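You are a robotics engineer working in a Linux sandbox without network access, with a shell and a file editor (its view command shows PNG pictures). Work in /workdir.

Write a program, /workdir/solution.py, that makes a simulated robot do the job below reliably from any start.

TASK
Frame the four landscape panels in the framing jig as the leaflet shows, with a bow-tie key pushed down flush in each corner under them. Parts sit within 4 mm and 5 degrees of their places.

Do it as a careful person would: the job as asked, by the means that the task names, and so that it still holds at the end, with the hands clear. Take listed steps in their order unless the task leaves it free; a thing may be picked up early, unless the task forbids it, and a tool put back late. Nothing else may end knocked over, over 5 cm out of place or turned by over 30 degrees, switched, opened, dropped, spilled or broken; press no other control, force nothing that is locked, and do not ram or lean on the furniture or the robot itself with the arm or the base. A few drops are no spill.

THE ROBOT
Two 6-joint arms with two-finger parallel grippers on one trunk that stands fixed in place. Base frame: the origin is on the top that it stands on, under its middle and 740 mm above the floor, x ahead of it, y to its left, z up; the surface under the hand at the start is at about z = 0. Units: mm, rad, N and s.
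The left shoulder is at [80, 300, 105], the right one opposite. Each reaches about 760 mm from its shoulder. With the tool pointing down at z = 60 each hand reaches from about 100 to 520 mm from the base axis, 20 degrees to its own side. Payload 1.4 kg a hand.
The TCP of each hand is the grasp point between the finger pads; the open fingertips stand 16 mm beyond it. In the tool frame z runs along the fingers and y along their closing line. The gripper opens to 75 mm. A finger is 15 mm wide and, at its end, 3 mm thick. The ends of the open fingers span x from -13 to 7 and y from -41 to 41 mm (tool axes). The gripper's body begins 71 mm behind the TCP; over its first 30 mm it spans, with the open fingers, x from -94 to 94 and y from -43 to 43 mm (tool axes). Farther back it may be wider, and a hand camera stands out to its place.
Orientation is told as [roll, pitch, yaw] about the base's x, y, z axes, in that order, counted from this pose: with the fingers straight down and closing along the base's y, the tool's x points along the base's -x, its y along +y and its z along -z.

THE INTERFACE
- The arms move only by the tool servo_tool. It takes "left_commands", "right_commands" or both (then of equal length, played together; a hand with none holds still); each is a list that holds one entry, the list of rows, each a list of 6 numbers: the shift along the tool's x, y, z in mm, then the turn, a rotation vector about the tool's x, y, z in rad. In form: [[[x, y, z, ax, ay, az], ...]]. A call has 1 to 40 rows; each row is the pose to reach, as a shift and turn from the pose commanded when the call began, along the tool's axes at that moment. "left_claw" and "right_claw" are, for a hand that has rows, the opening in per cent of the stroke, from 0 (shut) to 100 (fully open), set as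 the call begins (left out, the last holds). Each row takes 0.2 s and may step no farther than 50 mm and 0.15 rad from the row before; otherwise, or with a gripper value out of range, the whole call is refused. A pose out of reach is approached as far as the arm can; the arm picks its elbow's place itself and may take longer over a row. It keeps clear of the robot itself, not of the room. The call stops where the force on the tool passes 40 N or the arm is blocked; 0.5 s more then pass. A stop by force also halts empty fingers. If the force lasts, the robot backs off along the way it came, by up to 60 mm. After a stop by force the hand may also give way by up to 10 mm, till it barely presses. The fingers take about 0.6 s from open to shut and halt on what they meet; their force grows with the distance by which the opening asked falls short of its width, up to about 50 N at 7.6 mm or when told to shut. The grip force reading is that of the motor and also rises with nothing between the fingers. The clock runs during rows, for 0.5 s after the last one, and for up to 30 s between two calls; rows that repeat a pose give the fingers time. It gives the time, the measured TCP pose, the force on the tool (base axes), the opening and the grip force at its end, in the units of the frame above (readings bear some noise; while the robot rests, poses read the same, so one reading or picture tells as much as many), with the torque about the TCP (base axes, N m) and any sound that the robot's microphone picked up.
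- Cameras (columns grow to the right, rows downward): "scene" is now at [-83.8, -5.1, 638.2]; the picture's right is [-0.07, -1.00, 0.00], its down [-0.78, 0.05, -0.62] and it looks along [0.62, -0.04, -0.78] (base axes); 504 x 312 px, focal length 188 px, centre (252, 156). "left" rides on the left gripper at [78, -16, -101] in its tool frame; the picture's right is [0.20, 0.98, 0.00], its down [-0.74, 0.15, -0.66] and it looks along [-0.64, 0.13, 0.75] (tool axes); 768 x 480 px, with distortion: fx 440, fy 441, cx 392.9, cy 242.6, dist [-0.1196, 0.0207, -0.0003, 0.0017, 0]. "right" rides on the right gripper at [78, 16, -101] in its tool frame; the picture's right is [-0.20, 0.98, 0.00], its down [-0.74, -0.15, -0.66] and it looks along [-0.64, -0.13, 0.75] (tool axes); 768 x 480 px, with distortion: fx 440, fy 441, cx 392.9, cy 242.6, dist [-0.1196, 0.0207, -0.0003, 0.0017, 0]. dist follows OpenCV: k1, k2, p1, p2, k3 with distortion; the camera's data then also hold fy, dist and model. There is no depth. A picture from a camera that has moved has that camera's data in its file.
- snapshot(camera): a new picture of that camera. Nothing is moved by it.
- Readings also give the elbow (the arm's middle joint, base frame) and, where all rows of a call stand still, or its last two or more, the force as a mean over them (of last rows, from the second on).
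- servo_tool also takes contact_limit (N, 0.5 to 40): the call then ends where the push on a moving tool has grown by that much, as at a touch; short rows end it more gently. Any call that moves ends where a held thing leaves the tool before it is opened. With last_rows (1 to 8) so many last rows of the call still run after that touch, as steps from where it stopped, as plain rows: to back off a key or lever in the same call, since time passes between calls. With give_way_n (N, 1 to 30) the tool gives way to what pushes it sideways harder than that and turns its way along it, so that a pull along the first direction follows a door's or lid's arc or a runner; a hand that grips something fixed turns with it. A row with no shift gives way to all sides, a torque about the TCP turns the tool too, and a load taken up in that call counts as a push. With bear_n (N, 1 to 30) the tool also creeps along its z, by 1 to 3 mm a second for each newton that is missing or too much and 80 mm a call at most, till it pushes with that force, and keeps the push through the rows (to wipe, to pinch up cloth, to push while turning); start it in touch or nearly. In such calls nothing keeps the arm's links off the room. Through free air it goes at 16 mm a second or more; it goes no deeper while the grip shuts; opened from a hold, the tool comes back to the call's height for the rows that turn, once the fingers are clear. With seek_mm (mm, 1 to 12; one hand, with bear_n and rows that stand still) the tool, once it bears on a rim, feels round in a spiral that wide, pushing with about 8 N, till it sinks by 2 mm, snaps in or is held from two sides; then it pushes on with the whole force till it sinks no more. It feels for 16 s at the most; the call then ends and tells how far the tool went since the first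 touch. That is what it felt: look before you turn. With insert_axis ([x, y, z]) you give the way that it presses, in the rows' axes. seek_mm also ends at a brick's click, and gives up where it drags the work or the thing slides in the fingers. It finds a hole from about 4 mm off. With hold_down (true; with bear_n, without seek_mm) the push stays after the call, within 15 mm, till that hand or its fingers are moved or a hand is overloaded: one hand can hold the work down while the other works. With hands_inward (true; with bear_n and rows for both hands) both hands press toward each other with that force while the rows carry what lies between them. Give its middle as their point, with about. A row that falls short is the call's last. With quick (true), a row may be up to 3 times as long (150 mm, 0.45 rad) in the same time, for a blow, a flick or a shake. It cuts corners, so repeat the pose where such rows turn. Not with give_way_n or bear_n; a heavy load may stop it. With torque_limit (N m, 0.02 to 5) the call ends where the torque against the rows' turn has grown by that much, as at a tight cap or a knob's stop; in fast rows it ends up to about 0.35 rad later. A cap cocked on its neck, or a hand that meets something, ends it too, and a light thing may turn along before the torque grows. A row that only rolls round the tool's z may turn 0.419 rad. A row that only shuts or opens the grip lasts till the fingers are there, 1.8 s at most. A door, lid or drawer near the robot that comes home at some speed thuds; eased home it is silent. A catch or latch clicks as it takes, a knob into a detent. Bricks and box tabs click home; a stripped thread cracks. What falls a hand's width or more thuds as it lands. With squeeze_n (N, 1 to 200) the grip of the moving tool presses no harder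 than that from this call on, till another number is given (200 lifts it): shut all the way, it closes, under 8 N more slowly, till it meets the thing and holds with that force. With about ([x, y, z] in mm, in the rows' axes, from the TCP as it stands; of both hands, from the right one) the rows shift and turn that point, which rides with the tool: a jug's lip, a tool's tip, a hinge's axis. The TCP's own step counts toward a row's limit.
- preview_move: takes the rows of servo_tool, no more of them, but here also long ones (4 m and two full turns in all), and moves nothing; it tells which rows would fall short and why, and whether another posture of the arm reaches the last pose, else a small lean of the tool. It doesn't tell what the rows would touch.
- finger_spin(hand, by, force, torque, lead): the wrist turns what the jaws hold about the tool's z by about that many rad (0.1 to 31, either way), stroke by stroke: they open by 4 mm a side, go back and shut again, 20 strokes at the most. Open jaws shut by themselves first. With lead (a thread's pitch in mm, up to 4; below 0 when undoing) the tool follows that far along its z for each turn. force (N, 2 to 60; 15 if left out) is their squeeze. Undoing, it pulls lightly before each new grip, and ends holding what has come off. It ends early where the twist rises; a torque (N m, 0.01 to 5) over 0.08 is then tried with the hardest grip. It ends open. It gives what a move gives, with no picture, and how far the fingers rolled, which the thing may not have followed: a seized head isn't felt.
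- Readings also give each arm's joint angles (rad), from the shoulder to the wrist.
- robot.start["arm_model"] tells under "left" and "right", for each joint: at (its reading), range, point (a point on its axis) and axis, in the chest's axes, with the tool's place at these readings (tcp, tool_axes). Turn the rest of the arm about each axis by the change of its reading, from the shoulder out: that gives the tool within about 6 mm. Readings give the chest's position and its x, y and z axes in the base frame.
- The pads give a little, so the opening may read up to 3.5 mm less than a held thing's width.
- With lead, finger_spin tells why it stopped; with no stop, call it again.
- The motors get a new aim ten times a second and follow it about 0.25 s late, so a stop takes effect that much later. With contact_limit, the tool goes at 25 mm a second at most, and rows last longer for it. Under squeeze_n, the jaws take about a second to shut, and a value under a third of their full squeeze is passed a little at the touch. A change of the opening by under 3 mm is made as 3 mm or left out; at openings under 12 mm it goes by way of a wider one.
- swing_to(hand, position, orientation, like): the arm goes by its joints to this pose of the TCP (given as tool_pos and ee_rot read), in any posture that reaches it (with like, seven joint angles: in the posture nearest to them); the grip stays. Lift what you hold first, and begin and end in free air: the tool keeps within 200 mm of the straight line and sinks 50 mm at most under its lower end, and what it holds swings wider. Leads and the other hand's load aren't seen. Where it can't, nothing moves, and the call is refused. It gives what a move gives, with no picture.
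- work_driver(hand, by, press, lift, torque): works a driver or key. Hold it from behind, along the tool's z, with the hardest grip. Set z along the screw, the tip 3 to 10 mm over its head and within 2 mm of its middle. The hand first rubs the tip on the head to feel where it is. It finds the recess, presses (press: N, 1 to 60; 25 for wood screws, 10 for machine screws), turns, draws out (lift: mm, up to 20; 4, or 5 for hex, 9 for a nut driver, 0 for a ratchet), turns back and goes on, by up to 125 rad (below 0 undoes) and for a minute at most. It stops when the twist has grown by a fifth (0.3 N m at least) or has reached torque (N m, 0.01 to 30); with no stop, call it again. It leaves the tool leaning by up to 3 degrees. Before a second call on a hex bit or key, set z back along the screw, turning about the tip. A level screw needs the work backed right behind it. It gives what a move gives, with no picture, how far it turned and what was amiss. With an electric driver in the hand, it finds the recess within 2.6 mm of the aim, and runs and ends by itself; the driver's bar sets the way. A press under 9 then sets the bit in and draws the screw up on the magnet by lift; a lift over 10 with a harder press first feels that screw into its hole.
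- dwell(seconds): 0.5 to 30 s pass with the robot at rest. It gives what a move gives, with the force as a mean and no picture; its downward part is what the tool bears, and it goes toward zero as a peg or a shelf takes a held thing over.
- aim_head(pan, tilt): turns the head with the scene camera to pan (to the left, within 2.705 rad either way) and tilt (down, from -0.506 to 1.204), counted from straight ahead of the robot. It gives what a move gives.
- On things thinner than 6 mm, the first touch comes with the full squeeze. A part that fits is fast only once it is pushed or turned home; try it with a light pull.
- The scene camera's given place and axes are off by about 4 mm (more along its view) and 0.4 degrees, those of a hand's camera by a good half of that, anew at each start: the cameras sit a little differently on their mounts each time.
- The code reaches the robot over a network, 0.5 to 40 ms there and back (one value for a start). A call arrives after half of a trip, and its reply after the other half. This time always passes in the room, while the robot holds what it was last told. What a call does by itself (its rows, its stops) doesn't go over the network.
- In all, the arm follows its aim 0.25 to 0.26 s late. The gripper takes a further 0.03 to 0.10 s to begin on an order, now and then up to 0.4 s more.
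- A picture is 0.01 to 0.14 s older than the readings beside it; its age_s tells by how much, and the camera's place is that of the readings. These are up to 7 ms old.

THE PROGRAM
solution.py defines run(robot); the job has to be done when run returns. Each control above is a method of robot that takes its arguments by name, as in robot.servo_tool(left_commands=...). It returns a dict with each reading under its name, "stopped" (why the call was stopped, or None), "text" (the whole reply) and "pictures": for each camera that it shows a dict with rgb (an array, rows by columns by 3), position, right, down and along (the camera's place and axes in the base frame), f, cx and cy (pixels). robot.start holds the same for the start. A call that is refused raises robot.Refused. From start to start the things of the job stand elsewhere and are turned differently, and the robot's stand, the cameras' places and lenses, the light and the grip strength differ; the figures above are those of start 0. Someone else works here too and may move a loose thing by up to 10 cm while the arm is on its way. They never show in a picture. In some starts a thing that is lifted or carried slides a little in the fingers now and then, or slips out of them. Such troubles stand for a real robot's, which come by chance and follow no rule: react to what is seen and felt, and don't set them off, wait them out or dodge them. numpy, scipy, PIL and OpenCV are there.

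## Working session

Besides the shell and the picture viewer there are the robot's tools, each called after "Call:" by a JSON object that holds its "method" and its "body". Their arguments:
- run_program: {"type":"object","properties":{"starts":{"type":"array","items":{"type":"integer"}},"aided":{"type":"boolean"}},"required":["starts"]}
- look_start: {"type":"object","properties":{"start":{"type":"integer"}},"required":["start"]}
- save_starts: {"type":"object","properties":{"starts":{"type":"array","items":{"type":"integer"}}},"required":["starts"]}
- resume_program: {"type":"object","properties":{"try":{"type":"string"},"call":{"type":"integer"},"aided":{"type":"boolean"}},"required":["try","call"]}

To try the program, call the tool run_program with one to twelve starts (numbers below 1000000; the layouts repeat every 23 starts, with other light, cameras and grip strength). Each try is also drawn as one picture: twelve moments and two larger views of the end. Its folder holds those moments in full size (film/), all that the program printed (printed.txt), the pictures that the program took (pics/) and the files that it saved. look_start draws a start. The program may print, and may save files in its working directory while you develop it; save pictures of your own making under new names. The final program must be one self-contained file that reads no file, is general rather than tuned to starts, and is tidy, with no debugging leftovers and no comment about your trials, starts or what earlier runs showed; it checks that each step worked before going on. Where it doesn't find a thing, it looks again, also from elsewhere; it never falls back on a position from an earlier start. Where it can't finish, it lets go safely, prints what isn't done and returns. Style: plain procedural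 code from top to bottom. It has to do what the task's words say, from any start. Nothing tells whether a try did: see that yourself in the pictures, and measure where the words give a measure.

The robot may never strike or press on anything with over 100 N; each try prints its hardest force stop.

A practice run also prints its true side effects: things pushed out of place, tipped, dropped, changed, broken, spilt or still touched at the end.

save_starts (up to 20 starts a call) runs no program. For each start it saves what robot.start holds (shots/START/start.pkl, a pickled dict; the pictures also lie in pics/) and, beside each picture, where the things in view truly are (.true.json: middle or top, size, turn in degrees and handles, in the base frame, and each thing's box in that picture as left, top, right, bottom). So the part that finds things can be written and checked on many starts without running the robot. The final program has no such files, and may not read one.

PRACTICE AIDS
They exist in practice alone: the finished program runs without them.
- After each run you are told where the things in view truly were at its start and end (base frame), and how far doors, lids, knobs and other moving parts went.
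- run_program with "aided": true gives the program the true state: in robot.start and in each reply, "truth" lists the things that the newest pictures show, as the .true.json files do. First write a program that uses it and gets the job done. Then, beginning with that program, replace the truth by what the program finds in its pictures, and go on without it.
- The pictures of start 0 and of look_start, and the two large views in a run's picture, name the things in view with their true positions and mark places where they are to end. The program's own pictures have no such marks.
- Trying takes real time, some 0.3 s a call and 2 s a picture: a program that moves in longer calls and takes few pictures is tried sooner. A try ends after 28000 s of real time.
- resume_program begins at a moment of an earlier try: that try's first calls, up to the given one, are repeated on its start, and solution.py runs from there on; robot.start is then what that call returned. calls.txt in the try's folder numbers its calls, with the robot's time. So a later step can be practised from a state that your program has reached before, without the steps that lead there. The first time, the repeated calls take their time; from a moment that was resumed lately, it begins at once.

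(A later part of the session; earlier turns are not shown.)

```bash
cd /workdir && cat src/s2_vis.py src/s3_world.py
```

```text
# ---------------------------------------------------------------- pictures

def project(view, points):
    """Pixels and depths of base-frame points."""
    local = (points - view['pose'][:3, 3].astype(points.dtype)) @ view['pose'][:3, :3].astype(points.dtype)
    depth = np.maximum(local[..., 2], 1)
    x, y = local[..., 0] / depth, local[..., 1] / depth
    k1, k2, p1, p2, _ = view['dist']
    r2 = np.minimum(x * x + y * y, 3)
    gain = 1 + r2 * (k1 + r2 * k2)
    x, y = x * gain + 2 * p1 * x * y + p2 * (r2 + 2 * x * x), y * gain + 2 * p2 * x * y + p1 * (r2 + 2 * y * y)
    return np.stack([view['fx'] * x + view['cx'], view['fy'] * y + view['cy']], -1), depth


def cell_of(view, pixels):
    """Flat pixel indices; whatever lies outside lands on the border, which is never open."""
    rows, columns = view['open'].shape
    pixels = (pixels + 0.5).astype(np.int32)
    return np.clip(pixels[..., 1], 0, rows - 1) * columns + np.clip(pixels[..., 0], 0, columns - 1)


def in_sight(view, points):
    return view['open'].ravel()[cell_of(view, project(view, points)[0])]


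def sample(image, pixels):
    rows, columns = image.shape[:2]
    x, y = np.clip(pixels[..., 0], 0, columns - 1.01), np.clip(pixels[..., 1], 0, rows - 1.01)
    index = y.astype(int) * columns + x.astype(int)
    a, b = (x % 1)[..., None].astype(np.float32), (y % 1)[..., None].astype(np.float32)
    flat = image.reshape(rows * columns, -1)
    top = flat[index] * (1 - a) + flat[index + 1] * a
    return top + (flat[index + columns] * (1 - a) + flat[index + columns + 1] * a - top) * b


def white_of(rgb):
    """The colour of the table, which is the brightest grey thing that fills much of a picture."""
    pixels = rgb[::4, ::4].reshape(-1, 3).astype(float)
    grey = pixels[np.ptp(np.log(pixels + 8), axis=1) < 0.3]
    return np.median(grey[grey.sum(1) >= np.percentile(grey.sum(1), 65)], axis=0)


def tone_of(rgb):
    logs = np.log(np.asarray(rgb, np.float32) + 10)
    return logs[..., 0] - logs[..., 1], logs[..., 2] - logs[..., 1], logs[..., 1]


def make_view(picture, camera_pose, white):
    image = ndimage.gaussian_filter(picture['rgb'].astype(np.float32), (0.6, 0.6, 0))
    opened = np.zeros(image.shape[:2], bool)
    opened[3:-3, 3:-3] = True
    return dict(image=image, tone=tone_of(image * (200 / white)), open=opened, maps={}, pose=camera_pose,
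                fx=float(picture['f']), fy=float(picture.get('fy', picture['f'])), cx=float(picture['cx']),
                cy=float(picture['cy']), dist=[float(k) for k in picture.get('dist', [0] * 5)])


def given_pose(picture):
    left, _, right = np.linalg.svd(np.array([picture['right'], picture['down'], picture['along']]).T)
    return pose(picture['position'], left @ right)


def cover(view, solids, margin):
    """Closes the parts of the picture that show these convex solids."""
    mask = Image.new('L', view['open'].shape[::-1])
    for solid in solids:
        pixels, depth = project(view, solid)
        if depth.min() > 15:
            outline = [tuple(p) for p in pixels[ConvexHull(pixels, qhull_options='QJ').vertices].tolist()]
            ImageDraw.Draw(mask).polygon(outline, fill=1)
    view['open'] = view['open'] & (ndimage.maximum_filter(np.array(mask), 2 * margin + 1) == 0)


def likeness(view, colour):
    """For every pixel, from 0 to 1, how much it looks like this colour in some light."""
    if colour not in view['maps']:
        red, blue, light = (seen - wanted for seen, wanted in zip(view['tone'], tone_of(colour)))
        hue = np.array(tone_of(colour)[:2])
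        strength = np.linalg.norm(hue)
        a, b = hue / strength if strength > 0 else (1, 0)
        if colour == KEY_COLOUR:
            light = np.maximum(light, 0) * 0.8
        misfit = (((red * a + blue * b) / (0.11 + 0.3 * strength)) ** 2
                  + ((blue * a - red * b) / (0.11 + 0.04 * strength)) ** 2 + (light / 0.6) ** 2)
        view['maps'][colour] = np.exp(-misfit / 2).ravel().astype(np.float32)
    return view['maps'][colour]


def colour_match(view, shape, frame, shifts, screens=None):
    """For each shift, how well the colours fit the shape there, and how much of it is in sight."""
    eye, count = view['pose'][:3, 3], len(shape['inside'])
    points = apply(frame, np.r_[shape['inside'], shape['around']])
    keep = np.r_[np.ones(count, bool), ~hidden(placed_planes(shape, frame), eye, 2 * points[count:] - eye, -1)]
    if screens is not None:
        keep &= ~hidden(screens, eye, points)
    cells = cell_of(view, project(view, (points[keep] + shifts[:, None]).astype(np.float32))[0])
    tints = np.r_[shape['inside_tint'], shape['around_tint']][keep]
    alike = np.zeros(cells.shape, np.float32)
    for i, colour in enumerate(shape['colours']):
        alike[:, tints == i] = likeness(view, colour)[cells[:, tints == i]]
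    seen, inner = view['open'].ravel()[cells], keep[:count].sum()
    means = [(alike[:, part] * seen[:, part]).sum(1) / (seen[:, part].sum(1) + 6) for part in (slice(inner), slice(inner, None))]
    return means[0] - 0.8 * means[1], seen[:, :inner].sum(1) / count


def grid(span, step):
    ticks = np.arange(-round(span / step), round(span / step) + 1) * step
    return np.array([(x, y, 0) for x in ticks for y in ticks], float)


def scan(view, shape, frame, span, swing, screens=None):
    """The pose within this span and swing about the vertical at which the colours fit best, and that fit."""
    size = np.ptp(shape['corners'], axis=0).max()
    for step, pull in ((span / 6, 0.04), (span / 18, 0.01)):
        shifts, found = grid(span, step), []
        turns = int(np.ceil(swing / min(0.3, 3.5 * step / size)))
        for yaw in np.linspace(-swing, swing, 2 * turns + 1):
            turned = moved(frame, twist=UP * yaw)
            match, share = colour_match(view, shape, turned, shifts, screens)
            merit = match * np.sqrt(np.minimum(share + 0.3, 1)) - pull * ((shifts ** 2).sum(1) / span ** 2 + (yaw / (swing + 0.1)) ** 2)
            best = merit.argmax()
            found.append((merit[best], match[best], moved(turned, shifts[best])))
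        _, match, frame = max(found, key=lambda entry: entry[0])
        span, swing = step, swing / max(turns, 1)
    return frame, match


def edge_points(view, edges, screens, spacing=4.0):
    """Points on the visible stretches of these base-frame edges, a few pixels apart, with their directions."""
    ends, depth = project(view, edges)
    lengths = np.linalg.norm(edges[:, 1] - edges[:, 0], axis=1)
    extent = np.where(depth.min(1) > 30, np.linalg.norm(ends[:, 1] - ends[:, 0], axis=1), 600)
    counts = np.minimum((extent - 3) / spacing, 6 + extent / (2.5 * spacing)).clip(0, 70).astype(int)
    index = np.repeat(np.arange(len(edges)), counts)
    share = (np.arange(len(index)) - np.repeat(np.cumsum(counts) - counts, counts) + 1) / (counts[index] + 1)
    span = edges[index, 1] - edges[index, 0]
    points, directions = edges[index, 0] + span * share[:, None], span / lengths[index, None]
    keep = in_sight(view, points) & (project(view, points)[1] > 30)
    keep[keep] = ~hidden(screens, view['pose'][:3, 3], points[keep])
    return points[keep], directions[keep]


def edge_frames(view, points, directions):
    """For points on edges: their pixels, the directions along and across, and the pixels moved across per mm."""
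    pixels = project(view, points)[0]
    slopes = np.stack([(project(view, points + 0.1 * axis)[0] - pixels) / 0.1 for axis in np.eye(3)], -1)
    along = np.einsum('nij,nj->ni', slopes, directions)
    along /= np.linalg.norm(along, axis=1, keepdims=True) + 1e-9
    across = along[:, ::-1] * [-1, 1]
    return pixels, along, across, np.einsum('ni,nij->nj', across, slopes)


def edge_offsets(view, points, directions, reach):
    """How far across each model edge the picture's edge lies, how clear it is, and the pixels per mm of motion."""
    pixels, along, across, slopes = edge_frames(view, points, directions)
    steps = np.arange(-reach - 1.4, reach + 1.41, 0.7)
    line = pixels[:, None] + steps[:, None] * across[:, None]
    profile = sum(sample(view['image'], line + side * along[:, None]) for side in (-1.5, 0, 1.5)) / 3
    slope = np.linalg.norm(profile[:, 2:] - profile[:, :-2], axis=2)
    clear = slope[:, 1:-1] * 8 / np.sqrt(profile[:, 2:-2].mean(2) + 10)
    peaks = (slope[:, 1:-1] >= slope[:, :-2]) & (slope[:, 1:-1] > slope[:, 2:]) & view['open'].ravel()[cell_of(view, line[:, 2:-2])]
    merit = peaks * (np.minimum(clear, 14) + 0.05 * clear) * np.exp(-(steps[2:-2] / reach) ** 2)
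    row, best = np.arange(len(points)), merit.argmax(1)
    before, peak, after = (slope[row, best + i] for i in range(3))
    offsets = steps[best + 2] + 0.35 * np.clip((before - after) / np.minimum(before - 2 * peak + after, -1e-6), -1, 1)
    return offsets, peaks[row, best] * np.clip((clear[row, best] - 2) / 7, 0, 1), slopes


def stack_planes(groups):
    most = max(group.shape[1] for group in groups)
    return np.concatenate([group[:, np.arange(most) % group.shape[1]] for group in groups])


def screens_for(thing, others):
    """The solids that can hide a thing. Loose parts are taken a little larger, so that touching edges are left out."""
    groups = [placed_planes(other['shape'], other['pose']) - [0, 0, 0, 0 if other['kind'] in SUPPORTS else 1.7]
              for other in others if other is not thing and other['kind'] != 'board']
    return stack_planes(groups + [np.array([[[0, 0, 0, 1.0]]])])


def visible_edges(view, thing, others):
    screens = stack_planes([placed_planes(thing['shape'], thing['pose']), screens_for(thing, others)])
    return edge_points(view, apply(thing['pose'], thing['shape']['edges']), screens)


def fit_edges(view, things, priors, covariance, others=(), reaches=(7, 5, 4, 3, 2, 2)):
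    """Moves the camera and the things, as far as the covariance about their priors allows, until the edges agree."""
    stiffness = np.linalg.inv(covariance + 1e-10 * np.eye(len(covariance)))
    for count, reach in enumerate(reaches):
        if count % 3 == 0:
            local = []
            for thing in things:
                points, directions = visible_edges(view, thing, others)
                local.append((apply(inverse(thing['pose']), points), directions @ thing['pose'][:3, :3]))
            owner = np.concatenate([np.full(len(points), i) for i, (points, _) in enumerate(local)])
        frames = [view['pose']] + [thing['pose'] for thing in things]
        points = np.vstack([apply(frame, own[0]) for frame, own in zip(frames[1:], local)])
        directions = np.vstack([own[1] @ frame[:3, :3].T for frame, own in zip(frames[1:], local)])
        offsets, clear, slopes = edge_offsets(view, points, directions, reach)
        design = np.zeros((len(points), len(frames), 6))
        for i, frame in enumerate(frames):
            mine = owner == i - 1 if i else slice(None)
            design[mine, i] = np.c_[slopes[mine], np.cross(points[mine] - frame[:3, 3], slopes[mine])] * (1 if i else -1)
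        design = design.reshape(len(points), len(covariance))
        pull = stiffness @ np.concatenate([change(frame, prior) for frame, prior in zip(frames, priors)])
        misses = offsets
        for _ in range(4):
            weights = clear / (1 + (misses / (0.25 * reach)) ** 2) ** 1.5
            information = (design.T * weights) @ design + stiffness
            step = np.linalg.solve(information, (design.T * weights) @ offsets + pull)
            misses = offsets - design @ step
        frames = [moved(frame, own[:3], own[3:]) for frame, own in zip(frames, step.reshape(-1, 6))]
        view['pose'] = frames[0]
        for thing, frame in zip(things, frames[1:]):
            thing['pose'] = frame
    for i, thing in enumerate(things):
        agree, own = (clear * (abs(misses) < 1))[owner == i], slopes[owner == i]
        bearing = abs(own @ thing['pose'][:3, :2]) / (np.linalg.norm(own, axis=1, keepdims=True) + 1e-9)
        thing['support'], thing['agreement'] = agree.sum(), agree.sum() / (len(agree) + 5)
        thing['weakest'] = ((agree @ bearing + 2) / (bearing.sum(0) + 3)).min()
    return np.linalg.inv(information)


def slip_of(view, thing, others, span):
    """The shift along the thing's own x and y at which it fits the picture clearly better; mostly there is none."""
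    points, directions = visible_edges(view, thing, others)
    _, along, across, slopes = edge_frames(view, points, directions)
    steps, slip = np.arange(-span, span + 0.1, 0.6), np.zeros(3)
    for axis in thing['pose'][:3, :2].T:
        bearing = abs(slopes @ axis) / (np.linalg.norm(slopes, axis=1) + 1e-9)
        keep, shifts = bearing > 0.2, steps[:, None] * axis + slip
        pixels = project(view, points[keep] + shifts[:, None])[0]
        sides = [sample(view['image'], pixels + side * way[keep]) for way in (across, along) for side in (1, -1)]
        contrast = np.linalg.norm(sides[0] - sides[1], axis=2) - np.linalg.norm(sides[2] - sides[3], axis=2)
        clear = np.clip((contrast * 6 / np.sqrt(sides[0].mean(2) + 10) - 2) / 9, 0, 1)
        weights = bearing[keep] * view['open'].ravel()[cell_of(view, pixels)]
        merit = (clear * weights).sum(1) / (weights.sum(1) + 6) - 0.03 * (steps / span) ** 2
        merit += colour_match(view, thing['shape'], thing['pose'], shifts, screens_for(thing, others))[0]
        if merit.max() > merit[abs(steps) < 1].max() + 0.08:
            slip = shifts[merit.argmax()]
    return slip


def fit_alone(view, thing, give, others=(), reaches=(7, 5, 4, 3, 2, 2)):
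    """Fits one thing with the camera held still."""
    fit_edges(dict(view), [thing], [view['pose'], thing['pose']], np.diag(np.r_[np.zeros(6), give] ** 2), others, reaches)


# ---------------------------------------------------------------- what is known about the arms and the parts

ARMS, THINGS, STATE = {}, [], {}
ARM_DOUBT = np.array([0.015, 0.02, 0.02, 0.025, 0.025, 0.06, 3, 3, 2])
PLAY = np.array([1.2, 1.2, 1.0, 0.005, 0.005, 0.004])
DRIFT = np.array([1, 1, 0.1, 0.001, 0.001, 0.008])
KEY_SIZE_DOUBT = 0.025
WORK_AREA = (20, 530, -720, 520)


class Trouble(Exception):
    """A step did not go as planned."""


def camera_mount(hand):
    side = SIDE[hand]
    axes = [[0.2028 * side, -0.7385, -0.6430], [0.9792, 0.1530 * side, 0.1332 * side], [0, -0.6566, 0.7542]]
    return pose([78.3, -16 * side, -100.3], Rotation.from_matrix(axes).as_matrix())


def read_pose(reply, hand):
    return pose(reply[hand + '_tool_pos'], Rotation.from_euler('xyz', reply[hand + '_ee_rot']).as_matrix() @ DOWNWARD)


def note_reading(reply):
    for hand, arm in ARMS.items():
        if hand + '_tool_pos' in reply:
            joints = joints_for(hand, read_pose(reply, hand))
            arm['joints'] = np.delete(reply[hand + '_joint angles'], 2) if joints is None else joints
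            arm['width'], arm['squeeze'] = reply[hand + '_grip_width'], reply[hand + '_finger_force']


def begin(robot):
    """Each arm has nine errors to be learnt: six joint offsets and a shift of its base."""
    THINGS.clear()
    STATE.update(covariance=np.diag(np.r_[ARM_DOUBT, ARM_DOUBT] ** 2), white={}, failed=[], daring=0, surveyed=False)
    for i, hand in enumerate(SIDE):
        ARMS[hand] = dict(slot=np.arange(9) + 9 * i, errors=np.zeros(9), local=np.eye(4), mount=camera_mount(hand),
                          command=read_pose(robot.start, hand), lag=np.zeros(6), held=None, parked=False, adrift=False)
    note_reading(robot.start)


def tool_of(hand):
    """Where the tool truly is: the reading, the learnt errors and what the last picture showed beyond them."""
    arm = ARMS[hand]
    return arm['local'] @ moved(forward(hand, arm['joints'] + arm['errors'][:6]), arm['errors'][6:])


def motor_joints(hand, tool):
    """The readings at which the tool is truly at this pose."""
    arm = ARMS[hand]
    joints = joints_for(hand, moved(inverse(arm['local']) @ tool, -arm['errors'][6:]))
    if joints is None:
        raise Trouble('a pose is out of reach')
    return joints - arm['errors'][:6]


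def add_thing(kind, frame, doubt):
    size = len(STATE['covariance'])
    STATE['covariance'] = np.pad(STATE['covariance'], (0, 6))
    THINGS.append(dict(kind=kind, shape=SHAPES[kind], slot=np.arange(6) + size, placed=False))
    put(THINGS[-1], frame, doubt)
    return THINGS[-1]


def put(thing, frame, doubt):
    """Believes the thing to be at this pose, this surely, whatever was believed before."""
    slot, covariance = thing['slot'], STATE['covariance']
    covariance[slot], covariance[:, slot] = 0, 0
    covariance[slot, slot] = np.square(doubt)
    thing['pose'] = frame


def loosen(thing, doubt):
    STATE['covariance'][thing['slot'], thing['slot']] += np.square(doubt)


def forget(thing):
    THINGS[:] = [other for other in THINGS if other is not thing]


def resting(*kinds):
    held = [arm['held'] for arm in ARMS.values()]
    return [thing for thing in THINGS if (not kinds or thing['kind'] in kinds) and all(thing is not other for other in held)]


def solids_of(thing):
    return [apply(thing['pose'], solid) for solid in thing['shape']['solids']]


def middle_of(thing):
    corners = thing['shape']['corners']
    return apply(thing['pose'], (corners.min(0) + corners.max(0)) / 2)


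def floor_at(points):
    """The height of the table, a board or the jig's plate under each point."""
    heights = np.zeros(len(points))
    for thing in resting(*SUPPORTS):
        top = thing['shape']['solids'][0].max(0)
        heights[(abs(apply(inverse(thing['pose']), points)[:, :2]) < top[:2]).all(1)] = top[2]
    return heights


def robot_solids(own=None):
    """Rough blocks around the post and the arms; of a camera's own arm only the base."""
    def link(a, b, radius):
        ball = radius * scatter(box(1, 1, -1, 1), 40)
        ball *= radius / np.linalg.norm(ball, axis=1, keepdims=True)
        return [np.r_[ball + a + (b - a) * i / 4, ball + a + (b - a) * (i + 1) / 4] for i in range(4)]
    solids = link(np.array([0.0, 0, 10]), np.array([-10.0, 0, 60]), 60) + link(np.array([-10.0, 0, 60]), np.array([-110.0, 0, 330]), 42)
    for hand, arm in ARMS.items():
        tool, points, _ = chain(hand, arm['joints'])
        solids += [box(46, 110, 0, 12) + arm_base(hand)] + link(points[0], points[1], 54)
        if hand != own:
            neck = apply(tool, [0, 0, -90])
            solids += link(points[1], points[2], 36) + link(points[2], points[3], 48) + link(points[3], points[4], 45)
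            solids += link(points[4], neck, 45) + link(apply(tool, [-70, 0, -90]), apply(tool, [85, 0, -105]), 45)
            solids += [apply(tool, solid) for solid in finger_solids(arm['width'])]
    return solids


def white_for(camera, picture):
    """The camera's colour cast is taken once, from a picture that shows much of the table."""
    return STATE['white'].setdefault(camera, white_of(picture['rgb']))


def scene_view(picture):
    view = make_view(picture, given_pose(picture), white_of(picture['rgb']))
    cover(view, robot_solids(), 1)
    return view


def calibrate_mount(robot, hand):
    """Finds where the camera sits on the hand from the outline of the open fingers."""
    picture = robot.snapshot(camera=hand)['pictures'][hand]
    solids = finger_solids(ARMS[hand]['width'])
    edges = [(piece[i], piece[i + 4]) for piece in solids[:2] + solids[3:5] for i in (1, 3)]
    edges += [(piece[0], piece[i]) for piece in solids[::3] for i in (1, 3)]
    fingers = dict(shape=dict(planes=planes_of(solids), edges=np.array(edges)), pose=np.eye(4))
    view = make_view(picture, camera_mount(hand), white_for(hand, picture))
    view['open'][385:] = False
    dark = STATE['white'][hand].mean() * 0.42
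    outline = dict(view, image=view['image'].max(2, keepdims=True).clip(dark, 1.4 * dark))
    doubt = np.diag(np.r_[4, 4, 4, 0.004, 0.004, 0.004, np.zeros(6)] ** 2)
    fit_edges(outline, [fingers], [camera_mount(hand), np.eye(4)], doubt, reaches=(30, 22, 15, 10, 6, 4))
    view['pose'] = outline['pose']
    fit_edges(view, [fingers], [camera_mount(hand), np.eye(4)], doubt, reaches=(4, 3, 2, 2))
    ARMS[hand]['mount'] = view['pose']
    return fingers['agreement'] > 0.6


def hand_view(robot, hand):
    """A new picture with the robot masked out. A held part is measured in the hand, then masked too."""
    arm = ARMS[hand]
    picture = robot.snapshot(camera=hand)['pictures'][hand]
    view = make_view(picture, arm['mount'], white_for(hand, picture))
    view['open'][400:] = False
    cover(view, finger_solids(arm['width']), 3)
    if arm['held'] is not None:
        measure_grip(view, arm['held'])
        cover(view, [apply(arm['held']['grip'], solid) for solid in arm['held']['shape']['solids']], 3)
    view['pose'] = tool_of(hand) @ arm['mount']
    cover(view, robot_solids(hand), 3)
    return view


def measure_grip(view, thing):
    """Updates the pose of a held part in the tool frame. It can only slide and swing between the pads.

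    A key is too small for the picture to tell its distance or its swing."""
    give, best = np.diag(np.r_[np.zeros(6), 1.0, 0.5, 1.0, 0.02, 0.04, 0.015] ** 2), None
    if thing['kind'] == 'key':
        ray = unit((thing['grip'][:3, 3] - view['pose'][:3, 3]) * [1, 0, 1])
        give[6:9, 6:9] -= np.outer(ray, ray)
        give[9:, 9:] /= 100
    for slide, sink in ((0, 0), (3, 0), (-3, 0), (0, 3), (-3, 4), (3, 4)):
        trial = dict(thing, pose=moved(thing['grip'], [slide, 0, sink]))
        fit_edges(dict(view), [trial], [view['pose'], thing['grip']], give)
        if best is None or trial['support'] > 1.15 * best['support']:
            best = trial
        if best['agreement'] > 0.7:
            break
    thing['agreement'] = best['agreement']
    if best['agreement'] > 0.35:
        thing['grip'] = best['pose']


def match_of(view, thing):
    match, share = colour_match(view, thing['shape'], thing['pose'], np.zeros((1, 3)), screens_for(thing, resting()))
    return match[0], share[0]


def anchored(thing):
    """The jig, once it is known, and what is seated in it do not go anywhere."""
    return thing['placed'] or thing['kind'] == 'jig' and STATE['surveyed']


def update(view, hand, wanted=()):
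    """Fits the camera and all things in sight to one picture and folds the result into the beliefs."""
    arm, things = ARMS[hand], resting()
    tool, points, axes = chain(hand, arm['joints'] + arm['errors'][:6])
    expected = moved(tool, arm['errors'][6:]) @ arm['mount']
    for thing in things:
        thing['seen'] = False
        loosen(thing, DRIFT * (0.03 if thing['kind'] == 'jig' else 0.12 if thing['placed'] else 0.4))
    before = {id(thing): thing['pose'] for thing in things}
    camera_rows = np.zeros((6, len(STATE['covariance'])))
    camera_rows[:, arm['slot']] = np.c_[np.c_[np.cross(axes, expected[:3, 3] - points), axes].T, np.eye(6, 3)]
    sighted = [thing for thing in things if match_of(view, thing)[1] > 0.12
               and (np.linalg.norm(middle_of(thing) - view['pose'][:3, 3]) < 420 or thing['kind'] in SUPPORTS)]
    for attempt in range(5):
        if not sighted:
            return
        rows = np.vstack([camera_rows] + [np.eye(camera_rows.shape[1])[thing['slot']] for thing in sighted])
        prior = rows @ STATE['covariance'] @ rows.T
        prior[:6, :6] += np.diag(PLAY ** 2)
        for i, thing in enumerate(sighted):
            blur = KEY_SIZE_DOUBT * (thing['pose'][:3, 3] - expected[:3, 3]) * (thing['kind'] == 'key')
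            prior[6 * i + 6:6 * i + 9, 6 * i + 6:6 * i + 9] += np.outer(blur, blur)
        if attempt == 0:
            for i, thing in enumerate(sighted):
                line_up(view, thing, prior[np.ix_(*[np.r_[:6, 6 * i + 6:6 * i + 12]] * 2)], any(thing is other for other in wanted))
        priors = [expected] + [before[id(thing)] for thing in sighted]
        posterior = fit_edges(view, sighted, priors, prior, things)
        slips = [slip_of(view, thing, things, 9 if thing['kind'] == 'key' else 24)
                 if attempt < 2 and thing['weakest'] < 0.8 and not anchored(thing) else np.zeros(3) for thing in sighted]
        for thing, slip in zip(sighted, slips):
            thing['pose'] = moved(thing['pose'], slip)
            loosen(thing, np.r_[slip, 0, 0, np.linalg.norm(slip) / 300] * (0.3 if thing['kind'] == 'jig' else 1))
        if np.any(slips):
            continue
        poor = [thing for thing in sighted if thing['agreement'] < 0.55 or thing['weakest'] < (0.3 if anchored(thing) else 0.55)
                or match_of(view, thing)[0] < 0.12]
        if not poor:
            break
        for thing in sighted if attempt == 4 else poor:
            thing['pose'] = before[id(thing)]
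        sighted = [thing for thing in sighted if all(thing is not other for other in poor)]
    else:
        return
    frames = [view['pose']] + [thing['pose'] for thing in sighted]
    gain = STATE['covariance'] @ rows.T @ np.linalg.inv(prior + 1e-10 * np.eye(len(prior)))
    step = gain @ np.concatenate([change(a, b) for a, b in zip(priors, frames)])
    STATE['covariance'] -= gain @ (prior - posterior) @ gain.T
    for thing in things:
        thing['pose'] = moved(before[id(thing)], step[thing['slot'][:3]], step[thing['slot'][3:]])
    for other in ARMS.values():
        other['errors'] += step[other['slot']]
    for thing in sighted:
        thing['seen'] = True
    arm['local'] = np.eye(4)
    arm['local'] = view['pose'] @ inverse(tool_of(hand) @ arm['mount'])


def line_up(view, thing, covariance, wanted):
    """Shifts a thing onto its colours in the picture, unless its place there is known well enough already."""
    lever = thing['pose'][:3, 3] - view['pose'][:3, 3]
    relative = np.c_[-np.eye(6), np.eye(6)]
    relative[:3, 3:6] = np.cross(np.eye(3), lever)
    doubt = np.sqrt(np.diag(relative @ covariance @ relative.T))
    if wanted and not anchored(thing) or doubt[:2].max() > 3:
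        span, swing = np.clip(2.5 * doubt[:2].max(), 6, 24), np.clip(2.5 * doubt[5], 0.03, 0.4)
        thing['pose'] = scan(view, thing['shape'], thing['pose'], span, swing, screens_for(thing, resting()))[0]


def look(robot, hand, *wanted):
    view = hand_view(robot, hand)
    update(view, hand, wanted)
    return view
```

```bash
cd /workdir && cat src/s4_move.py src/s5_plan.py
```

```text
# ---------------------------------------------------------------- motion

STICTION = np.radians([0.35, 0.7, 0.55, 0.45, 0.45, 0.4])
STIFFNESS = np.array([80e3, 80e3, 80e3, 10e3, 10e3, 10e3])
TREMBLE = np.radians([0.3, 0.8, -0.7, 0.4, 0.45, 0.4])
SHAKE = np.outer([1.8, -1.65, 1.5, -1.4, 1.3, -1.15, 1.0, -0.9, 0.8, 0], TREMBLE)
CLEAR_HEIGHT = 68.0
KEEP_OUT = planes_of([prism([(52 * np.cos(a), 52 * np.sin(a)) for a in np.arange(8) * np.pi / 4], 0, 700)]
                     + [box(42, 42, 0, 120) + arm_base(hand) for hand in SIDE]
                     + [box(40, 105, 0, 10) + arm_base(hand) for hand in SIDE])
LEAFLET_ZONE = planes_of([np.array([(x + z / 4, y, z) for x in (505, 700) for y in (-540, 0) for z in (0, 300)])])
HAND_BALLS = np.array([[1, 23, -8, 18], [-10, -13, -13, 31], [-9, 27, -65, 34], [-7, -23, -58, 35],
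                       [-63, 16, -72, 42], [-72, -27, -66, 35], [83, -19, -119, 24.0]])
POST_RODS = np.array([[1, 0, -30, 1, 0, 30, 45], [18, 0, 60, -156, 0, 460, 15]])


def parking_pose(hand):
    azimuth = 1.8 * SIDE[hand]
    return tool_pose(arm_base(hand) + [330 * np.cos(azimuth), 330 * np.sin(azimuth), 135], azimuth)


def rods_of(hand, points):
    """The foot and the upper arm as rods: two ends and a radius each."""
    foot = np.array([[8, -76, 44, 8, 76, 44, 27], [-19, 0, 0, 0, 0, 60, 39]]) + np.r_[arm_base(hand), arm_base(hand), 0]
    return np.vstack([foot, np.r_[points[1], points[2], 39]])


PARKED_RODS = {hand: rods_of(hand, chain(hand, joints_for(hand, parking_pose(hand)))[1]) for hand in SIDE}


def gap_between(balls, rods):
    start, span = rods[:, :3], rods[:, 3:6] - rods[:, :3]
    offsets = balls[:, None, :3] - start
    share = np.clip((offsets * span).sum(2) / (span * span).sum(1), 0, 1)
    return (np.linalg.norm(offsets - share[..., None] * span, axis=2) - balls[:, 3:] - rods[:, 6]).min()


def reserve(hand, tool, width=40):
    """How far a pose is from a joint limit, a stretched elbow or the robot's own body; negative when out of reach."""
    errors = ARMS[hand]['errors']
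    joints = joints_for(hand, pose(tool[:3, 3] - errors[6:], tool[:3, :3]))
    if joints is None:
        return -1.0
    joints = joints - errors[:6]
    margin = min((joints - JOINT_LOW).min(), (JOINT_HIGH - joints).min(), (joints[2] - 0.45) / 2)
    if margin < 0:
        return margin
    tool, points, _ = chain(hand, joints)
    balls = HAND_BALLS.copy()
    balls[:4, 1] += np.sign(balls[:4, 1]) * (width - 40) / 2
    balls[:, :3] = apply(tool, balls[:, :3] * [1, SIDE[hand], 1])
    forearm = np.c_[np.r_[np.linspace(points[2], points[3], 4)[1:], points[4:5]], [55, 55, 55, 45]]
    body = np.vstack([POST_RODS, rods_of(hand, points)] + [PARKED_RODS[other] for other in SIDE if other != hand])
    return min(margin, (min(gap_between(balls, body), gap_between(forearm, POST_RODS)) - 3) / 120)


def lose(hand):
    part, ARMS[hand]['held'] = ARMS[hand]['held'], None
    STATE['lost_at'] = tool_of(hand)[:3, 3]
    forget(part)
    raise Trouble('the %s part has slipped out of the hand' % part['kind'])


def play(robot, hand, rows, width=None, **options):
    """Sends rows of joint angles, split wherever a step would be too long."""
    arm, poses = ARMS[hand], []
    last = joints_for(hand, arm['command'])
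    last = arm['joints'] if last is None else last
    for row in rows:
        for count in range(1, 40):
            steps = [forward(hand, last + (row - last) * (i + 1) / count) for i in range(count)]
            sizes = abs(np.array([np.linalg.norm(change(a, b).reshape(2, 3), axis=1)
                                  for a, b in zip((poses[-1:] or [arm['command']]) + steps, steps)]))
            if (sizes < [46, 0.14]).all():
                break
        poses, last = poses + steps, row
    if width is not None:
        options[hand + '_claw'] = float(np.clip(width / 0.75, 0, 100))
    for first in range(0, len(poses), 40):
        steps = [inverse(arm['command']) @ step for step in poses[first:first + 40]]
        reply = robot.servo_tool(**{hand + '_commands': [[np.r_[step[:3, 3], turn_of(step)].tolist() for step in steps]]}, **options)
        note_reading(reply)
        arm['command'] = poses[first:first + 40][-1]
        if any('hand out of reach' in name for name in reply):
            arm['command'], arm['adrift'] = read_pose(reply, hand), True
            raise Trouble('the %s arm fell short of a pose' % hand)
        if reply['stopped']:
            arm['command'], arm['adrift'] = read_pose(reply, hand), False
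            if 'left the tool' in reply['stopped'] and arm['held'] is not None:
                lose(hand)
            raise Trouble('the %s arm was stopped: %s' % (hand, reply['stopped']))
    return reply


def glide(robot, hand, poses, width=None):
    """Follows the poses, leading each joint by its friction so that it arrives."""
    arm = ARMS[hand]
    joints = np.array([arm['joints']] + [motor_joints(hand, tool) for tool in poses])
    lead = STICTION * np.tanh(np.diff(joints, axis=0) / np.radians(0.08))
    return play(robot, hand, joints[1:] + lead + arm['lag'], width)


def straight(start, end, step=10.0):
    delta = change(start, end)
    count = int(max(np.linalg.norm(delta[:3]) / step, np.linalg.norm(delta[3:]) * 300 / step)) + 1
    return [moved(start, delta[:3] * i / count, delta[3:] * i / count) for i in range(1, count + 1)]


def slide(robot, hand, end, step=10.0, width=None):
    return glide(robot, hand, straight(tool_of(hand), end, step), width)


def tips_of(tool):
    return apply(tool, [0, 0, FINGER_TIP])


def settle(robot, hand, tool, within=1.0, tries=3):
    """Shakes the joints out of their friction at a pose in free air, and learns how far they sag there."""
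    arm, target = ARMS[hand], motor_joints(hand, tool)
    approach = [motor_joints(hand, step) + arm['lag'] for step in straight(tool_of(hand), tool, 15)[:-1]]
    for gain in (0.7, 0.5, 0.4, 0.4, 0.4)[:tries]:
        play(robot, hand, approach + list(target + arm['lag'] + SHAKE))
        approach = []
        arm['lag'] = np.clip(arm['lag'] + gain * (target - arm['joints']), -0.05, 0.05)
        if np.linalg.norm(tips_of(tool) - tips_of(tool_of(hand))) < within:
            break


def strain_for(hand, force):
    """How far the joints must be led for the fingertips to push with this force."""
    tool, points, axes = chain(hand, ARMS[hand]['joints'])
    return np.cross(axes, tips_of(tool) - points) @ force / STIFFNESS


def ease(robot, hand, poses, force=(0, 0, 0)):
    """Follows poses in touch with something, trembling so that neither the joints nor the parts stick."""
    rows = np.array([motor_joints(hand, tool) for tool in poses])
    lead = np.clip(np.diff(rows, axis=0, prepend=rows[:1]), -STICTION, STICTION)
    rows += ARMS[hand]['lag'] + strain_for(hand, np.array(force, float))
    tremble = np.outer(1.35 * (-1.0) ** np.arange(len(rows), 0, -1), TREMBLE)
    play(robot, hand, np.r_[rows + lead + tremble, rows[-1] + SHAKE[4:]])


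def set_fingers(robot, hand, width):
    """Opens or shuts the fingers without moving the arm."""
    for _ in range(2):
        reply = robot.servo_tool(**{hand + '_commands': [[[0.0] * 6] * 3], hand + '_claw': float(np.clip(width / 0.75, 0, 100))})
        note_reading(reply)
        if abs(ARMS[hand]['width'] - width) < 2 or ARMS[hand]['squeeze'] > 20:
            break


def raised(tool, height):
    return moved(tool, UP * height)


def hand_points(width):
    """Points all over the fingers and the underside of the gripper and its camera, in the tool frame."""
    z = np.array([FINGER_TIP, 12, 9, 6, 2, -2, -7, -13, -20, -30, -42, -55])[:, None]
    back = np.interp(-z, [-14, 12.7, 55], [-5.8, -29.4, -65.5])
    thick = np.interp(-z, [-14, 12.7, 55], [2.9, 7.6, 25])
    share = np.linspace(0, 1, 5)
    x = 6.3 + (back - 6.3) * share
    finger = [np.stack(np.broadcast_arrays(x, side * (width / 2 + y), z), -1).reshape(-1, 3)
              for side in (1, -1) for y in (0, thick + (3 - thick) * share)]
    body = [(x, y, -71 if x < 40 else -84) for x in np.linspace(-94, 94, 11) for y in np.linspace(-43, 43, 5)]
    return np.vstack(finger + [body])


def load_points(kind, grip):
    edges = SHAPES[kind]['edges']
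    return apply(grip, np.vstack([np.linspace(a, b, int(np.linalg.norm(b - a) / 20) + 2) for a, b in edges]))


def obstacles(*ignored):
    groups = [placed_planes(thing['shape'], thing['pose']) for thing in resting() if all(thing is not other for other in ignored)]
    return stack_planes(groups + [KEEP_OUT, np.array([[[0, 0, 1, 0.0]]])])


def clearance(planes, points):
    middle = points.mean(0)
    near = (planes[..., :3] @ middle + planes[..., 3]).max(1) < np.linalg.norm(points - middle, axis=1).max() + 30
    return gap_to(planes[near], points).min() if near.any() else 30.0


def hover_over(hand, tool, load=None):
    """The pose above this one at which the hand and its load clear everything.

    Where the reach is short the hand leans out; near its own foot it is moved outward."""
    points = hand_points(40) if load is None else np.r_[hand_points(40), load]
    outward = unit((tool[:3, 3] - arm_base(hand)) * [1, 1, 0])
    for lean, shift in ((0, 0), (0.1, 0), (0.2, 0), (0.3, 0), (0, 20), (0, 40)):
        leaning = moved(tool, shift * outward, lean * np.cross(outward, UP), tips_of(tool))
        hover = raised(leaning, max(CLEAR_HEIGHT - apply(leaning, points)[:, 2].min(), 0))
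        if reserve(hand, hover) > (0.12 if shift == 20 else 0.05):
            return hover
    return None


def sweep(hand, start, end, tuck, rise):
    """Poses around the arm's base from one pose to another, the wrist drawn in and lifted on the way."""
    ends = []
    for tool in (start, end):
        wrist = wrist_of(tool) - arm_base(hand)
        azimuth = np.arctan2(wrist[1], wrist[0])
        yaw = azimuth + wrap(yaw_of(tool[:3, :3] @ DOWNWARD) - azimuth)
        ends.append(np.r_[np.hypot(*wrist[:2]), azimuth, yaw, tool[2, 3], turn_of(turn(-UP * yaw) @ tool[:3, :3] @ DOWNWARD)])
    first, last = ends
    stops = [first, last]
    if tuck or rise:
        stops[1:1] = [np.r_[min(stop[0], tuck or 999), stop[1:3], stop[3] + rise, stop[4:]] for stop in ends]
    poses = []
    for a, b in zip(stops, stops[1:]):
        count = int(max(abs(b - a) / [40, 40 / (max(a[0], b[0]) + 70), 0.14, 40, 0.12, 0.12, 0.12])) + 1
        for radius, azimuth, yaw, z, *lean in np.linspace(a, b, count + 1)[1:] if abs(b - a).max() > 1e-6 else []:
            tool = pose(rotation=turn(UP * yaw) @ turn(lean) @ DOWNWARD)
            wrist = arm_base(hand) + [radius * np.cos(azimuth), radius * np.sin(azimuth), 0]
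            poses.append(pose(np.r_[(wrist - wrist_of(tool))[:2], z], tool[:3, :3]))
    return poses or [end]


def load_of(hand):
    held = ARMS[hand]['held']
    return None if held is None else load_points(held['kind'], held['grip'])


def rise(robot, hand):
    """Lifts the hand straight up until it and its load clear everything."""
    tool, load = tool_of(hand), load_of(hand)
    hover = hover_over(hand, tool, load)
    if hover is None:
        hover = next((step for step in (raised(tool, z) for z in (50, 35, 20, 10)) if reserve(hand, step) > 0), tool)
    start = raised(tool, 14) if np.linalg.norm((tips_of(hover) - tips_of(tool))[:2]) > 10 else tool
    if distance(tool, hover) > 8:
        glide(robot, hand, straight(tool, start, 14)[start is tool:] + straight(start, hover, 14))


def travel(robot, hand, goal, width=None):
    """Takes the hand to a pose above everything, by the first way that is free."""
    arm = ARMS[hand]
    for other in SIDE:
        if other != hand and not ARMS[other]['parked'] and distance(goal, parking_pose(hand)) > 1:
            park(robot, other)
    rise(robot, hand)
    arm['local'], arm['parked'] = np.eye(4), False
    load, planes, best = load_of(hand), stack_planes([obstacles(), LEAFLET_ZONE]), None
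    points = hand_points(75)[::3] if load is None else np.r_[hand_points(40)[::3], load]
    for tuck, lift in ((0, 0), (0, 20), (330, 20), (270, 25), (220, 25), (270, 60), (200, 70)):
        poses = sweep(hand, tool_of(hand), goal, tuck, lift)
        margins = [reserve(hand, tool, max(arm['width'], width or 0)) for tool in poses]
        if min(margins) > min(0.015, margins[0]) - 1e-6:
            room = min([clearance(planes, apply(tool, points)) for tool in poses[1:-2]] + [18, 120 * min(margins[2:-2], default=1)])
            if best is None or room > best[0] + 2:
                best = room, poses
            if room >= 18:
                break
    if best is None:
        raise Trouble('there is no way for the %s arm' % hand)
    glide(robot, hand, best[1], width)
    if arm['adrift']:
        regain_command(robot, hand)


def regain_command(robot, hand):
    """After a move that fell short the commanded pose is not known, so it is set anew where the hand is."""
    arm = ARMS[hand]
    tool = forward(hand, arm['joints'])
    angles = Rotation.from_matrix(tool[:3, :3] @ DOWNWARD).as_euler('xyz')
    note_reading(robot.swing_to(hand=hand, position=tool[:3, 3].tolist(), orientation=angles.tolist(),
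                                like=np.insert(arm['joints'], 2, 0).tolist()))
    arm.update(command=tool, adrift=False, lag=np.zeros(6))


def park(robot, hand):
    """Swings the arm out to its side, clear of the work and of the head camera's view."""
    travel(robot, hand, parking_pose(hand), None if ARMS[hand]['held'] else 75)
    ARMS[hand]['parked'] = True


def vantage(hand, point, farthest=340, aside=0.0):
    """A tool pose from which the hand's camera looks down on a point, as steeply as the reach allows."""
    point, points = np.r_[point[:2], 10], hand_points(75)
    offset = point - arm_base(hand)
    turns = (aside, aside + 0.5, aside - 0.5, aside + 1, aside - 1)
    for yaw, far, pitch in itertools.product(turns, range(farthest, 150, -30), np.arange(0.7, -0.45, -0.1)):
        tool = tool_pose([0, 0, 0], np.arctan2(offset[1], offset[0]) + yaw, pitch)
        camera = tool @ camera_mount(hand)
        tool = moved(tool, point - apply(camera, [0, -0.1 * far, far]))
        if (reserve(hand, tool, 75) > 0.12 and apply(tool, points)[:, 2].min() > CLEAR_HEIGHT - 8
                and (wrist_of(tool) - arm_base(hand))[:2] @ offset[:2] > 120 * np.hypot(*offset[:2])
                and clearance(np.r_[KEEP_OUT], apply(tool, points)) > 15):
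            return tool
    return None

# ---------------------------------------------------------------- choosing grips

KEY_HOLD, KEY_RELEASE, KEY_LEAN = 6.5, 8.0, np.array([0.2, 0.11, 0])
KEY_ALIASES = [moved(np.eye(4), twist=np.pi * axis, about=KEY_TOP / 2 * UP) for axis in np.r_[np.zeros((1, 3)), np.eye(3)]]


def grip_at(point, yaw, pitch):
    """The part's pose in the tool frame when the fingertips are at this point of it."""
    return inverse(tool_pose(point, yaw, pitch) @ pose([0, 0, -FINGER_TIP]))


def grips_for(kind):
    """The ways to hold a part squarely, each with its span between the pads and a cost."""
    options = []
    for flip, pitch in itertools.product((0, np.pi), (0.15, 0.0, -0.15, -0.3, -0.45, -0.6)):
        cost = abs(pitch + 0.18) * 2
        if kind in RAIL_HALF:
            options += [dict(grip=grip_at([along, WALL / 2 - 24, RAIL_TOP - 12], flip, pitch), span=WALL, cost=cost + abs(along) / 25)
                        for along in (0, 18, -18, 36, -36)]
        elif kind == 'key':
            height = KEY_TOP - KEY_HOLD + 6 * abs(np.sin(pitch))
            options += [dict(grip=grip_at([0, aside, height], flip + np.pi / 2, pitch), span=24, cost=cost / 2 + abs(aside) / 5)
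                        for aside in (0, 2.5, -2.5)]
        else:
            options += [dict(grip=grip_at([0, along, PANEL_TOP - 11], flip + np.pi / 2, pitch), span=50, cost=cost + abs(along) / 25)
                        for along in (0, 18, -18, 36, -36)]
    return options


def grips_across(key):
    """Grips at any angle on a key that is only to be moved aside. It is let go as level as can be and rights itself."""
    options, corners = [], key['shape']['corners']
    for yaw, pitch in itertools.product(np.arange(32) * np.pi / 16, (-0.7, -0.6, -0.45, -0.2, 0, 0.2, 0.4, 0.55)):
        tool = tool_pose(middle_of(key) - 3 * UP, yaw, pitch) @ pose([6 * np.sin(pitch), 0, -FINGER_TIP])
        span = np.ptp(apply(inverse(tool) @ key['pose'], corners)[:, 1])
        fingers = apply(tool, hand_points(span + 12))
        tool = raised(tool, max((floor_at(fingers) - fingers[:, 2]).max() + 1.6 - min(STATE['daring'], 3), 0))
        depth = apply(key['pose'], corners)[:, 2].max() - apply(tool, hand_points(span))[:, 2].min()
        if depth < 4.5 or max(reserve(hand, tool) for hand in SIDE) < 0:
            continue
        grip = inverse(tool) @ key['pose']
        flip = KEY_ALIASES[int(grip[2, 2] > 0)]
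        along = (grip @ flip)[2, :3]
        lean = max(np.arccos(-along[2]) - 0.45, 0)
        askew = moved(flip, twist=unit(np.cross(along, -UP)) * lean, about=KEY_TOP / 2 * UP)
        lowest = apply(askew, np.r_[corners, apply(inverse(grip), hand_points(span + 9))])[:, 2].min()
        skew = np.arccos(min(abs(grip[1, :3]).max(), 1))
        cost = 1 + abs(pitch) + 4 * skew + max(9 - depth, 0) + 12 * lean ** 2
        options.append(dict(grip=grip, span=span, cost=cost, askew=raised(askew, -lowest)))
    return options


def access(hand, kind, frame, option, planes, picking):
    """The cost of having the hand on a part at this pose and the opening that fits there, or None."""
    tool, daring = frame @ inverse(option['grip']), min(STATE['daring'], 3)
    margin = reserve(hand, tool, option['span'] + 15) if tool[2, 2] < -0.75 else -1
    if margin < 0.1 - 0.03 * daring:
        return None
    hover = hover_over(hand, tool, option.setdefault('load', load_points(kind, option['grip'])))
    if hover is None:
        return None
    lean = np.linalg.norm(change(tool, hover)[3:])
    cost = (15 if kind in RAIL_HALF else 3) * lean + 8 * max(0.25 - min(margin, reserve(hand, hover)), 0)
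    cost += sum(4 * np.exp(-((change(tool, other) / [25, 25, 25, 0.3, 0.3, 0.3]) ** 2).sum()) for own, other in STATE['failed'] if own == hand)
    for spare in (18, 12, 7) if picking else (7,):
        points = apply(tool, hand_points(option['span'] + spare))
        room = min(clearance(planes, points), clearance(planes, points + 15 * UP))
        if room > (1.5 if picking else -0.5) - daring:
            return cost + picking * (18 - spare) / 8 + 2 * (clearance(LEAFLET_ZONE, points) < 5), option['span'] + spare
    return None


def aliases_for(kind, frame, grip):
    """Poses in its own frame that a part may be taken as having, each with a cost.

    A key is alike when turned over, and a part that leans is partly righted by the closing fingers."""
    for alias in KEY_ALIASES if kind == 'key' else [np.eye(4)]:
        tool = frame @ alias @ inverse(grip)
        roll = np.arctan2(tool[2, 1], -tool[2, 2])
        yield alias, abs(roll)
        if 0.08 < abs(roll) < 0.9 and kind not in PANEL_ORDER:
            twist = np.clip(roll, -0.35, 0.35)
            yield alias @ inverse(grip) @ moved(np.eye(4), twist=[twist, 0, 0], about=(FINGER_TIP - 5) * UP) @ grip, abs(roll) + 2 * abs(twist)


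def ways_at(part, frame, picking, among):
    """Those of these hands and grips that can take the part from this pose, or leave it there."""
    planes, kind, ways = obstacles(part), part['kind'], []
    for hand, option in among:
        square = picking and 'askew' not in option
        for alias, cost in aliases_for(kind, frame, option['grip']) if square else [(np.eye(4) if picking else option.get('askew', np.eye(4)), 0)]:
            result = access(hand, kind, frame @ alias, option, planes, picking)
            if result is not None and kind == 'key' and not picking and frame[2, 3] > PLATE_TOP + 5:
                entry = frame @ pose([0, 0, -KEY_RELEASE]) @ key_entry(side_of(inverse(jig()['pose']) @ frame), 0, KEY_TOP - 1, 1)
                result = access(hand, kind, entry, option, planes, False) and result
            if result is not None:
                ways.append(dict(hand=hand, option=option, alias=alias, cost=result[0] + cost + option['cost'] / 2, opening=result[1]))
    return sorted(ways, key=lambda way: way['cost'])


def all_ways(part, frame, picking, relay=False):
    options = grips_for(part['kind']) + (grips_across(part) if relay and part['kind'] == 'key' else [])
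    return ways_at(part, frame, picking, list(itertools.product(SIDE, options)))


def carry_between(part, ways, frame, picking):
    """The cheapest of these ways that also works at another pose."""
    best = None
    for way in ways:
        if best is None or way['cost'] < best['cost']:
            for other in ways_at(part, frame, picking, [(way['hand'], way['option'])]):
                if best is None or way['cost'] + other['cost'] < best['cost']:
                    best = dict(way, cost=way['cost'] + other['cost'])
    return best


def free_places(part):
    """Poses on the table or a board at which the part would lie flat and apart, those between the arms first."""
    planes = stack_planes([placed_planes(thing['shape'], thing['pose']) for thing in resting()
                           if thing is not part and thing['kind'] != 'board'] + [KEEP_OUT, LEAFLET_ZONE])
    outline = load_points(part['kind'], np.eye(4))
    outline = outline[outline[:, 2] < 1]
    wider = np.vstack([outline + shift for shift in ((7, 7, 0), (7, -7, 0), (-7, 7, 0), (-7, -7, 0))])
    spots = [(x, y) for x in range(110, 420, 25) for y in range(-550, 400, 25)]
    for x, y in sorted(spots, key=lambda spot: max(np.hypot(*(spot - arm_base(hand)[:2])) for hand in SIDE)):
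        for yaw in np.arange(0, 2 * np.pi, np.pi / 8):
            floor = floor_at(apply(level(x, y, 0, yaw), wider))
            frame = level(x, y, floor[0], yaw)
            if np.ptp(floor) < 1 and clearance(planes, apply(frame, outline) + 3 * UP) > 14:
                yield frame


def plan_direct(part, takes, goal):
    way = carry_between(part, takes, goal, False)
    return way and dict(way, part=part, goal=goal, final=True)


def plan_relay(part, goals):
    """A move to a free place from which a new grip, or the other hand, can take the part to a goal."""
    takes = all_ways(part, part['pose'], True, True)
    leaves = sorted([way for goal in goals for way in all_ways(part, goal, False)], key=lambda way: way['cost'])
    plans = []
    for frame in free_places(part) if takes and leaves else []:
        second = carry_between(part, leaves, frame, True)
        first = second and carry_between(part, takes, frame, False)
        if first:
            plans.append(dict(first, part=part, goal=frame, final=False, cost=first['cost'] + second['cost'] + 3))
        if len(plans) >= 25:
            break
    return min(plans, key=lambda plan: plan['cost'], default=None)


def plan_move(parts, goals):
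    """The next move of the cheapest way to share these parts out among these goals."""
    table = [[plan_direct(part, takes, goal) for goal in goals] for part in parts for takes in [all_ways(part, part['pose'], True)]]
    shares = [[row[i] for row, i in zip(table, order)] for order in itertools.permutations(range(len(goals)), len(parts))]
    best = min(shares, key=lambda share: sum(min(plan['cost'], 8) if plan else 8 for plan in share))
    plans = [plan for plan in best if plan]
    if not plans or min(plan['cost'] for plan in plans) > 6:
        plans += [plan for plan in (plan_relay(part, goals) for part in parts) if plan]
    return min(plans, key=lambda plan: plan['cost'], default=None)


# ---------------------------------------------------------------- where the parts belong

def jig():
    return resting('jig')[0]


def places_for(kind):
    """Poses in the jig's frame. Rails lie out against their stops; a key has its corner toward its -y."""
    if kind in RAIL_HALF:
        out = (98 if kind == 'long' else 143) - 23
        yaws = (0, np.pi) if kind == 'long' else (np.pi / 2, -np.pi / 2)
        return [level(0, 0, PLATE_TOP, yaw) @ pose([0, -out, 0]) for yaw in yaws]
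    if kind == 'key':
        inset = NOTCH_AT / 2 ** 0.5 - 0.5
        return [level(sx * (143 - inset), sy * (98 - inset), PLATE_TOP + LEDGE_TOP - KEY_TOP, np.arctan2(sx, -sy))
                for sx, sy in itertools.product((1, -1), repeat=2)]
    far = 0 if np.cos(yaw_of(jig()['pose']) + np.pi / 2 - 0.5) > 0 else np.pi
    return [level(0, 0, 0, far) @ level((PANEL_ORDER.index(kind) - 1.5) * PANEL_PITCH, 0, PLATE_TOP + LEDGE_TOP)]


def side_of(place):
    """Which end of a key, along its x, lies in the long rail."""
    return np.sign(place[0, 3] * place[1, 3])


def key_entry(side, outward, height, lean):
    """A key's pose over its seat, leaning by this share on the lower outer corner of one end, moved toward that corner."""
    corner = np.array([12 * side, -7, 0])
    return pose(corner + [side * outward, -outward, height], turn(lean * KEY_LEAN * [1, side, 0])) @ pose(-corner)


def offset_of(frame, place):
    """The shift and twist of a pose from a place in the jig, in the axes of that place."""
    return change(np.eye(4), inverse(jig()['pose'] @ place) @ frame)
```

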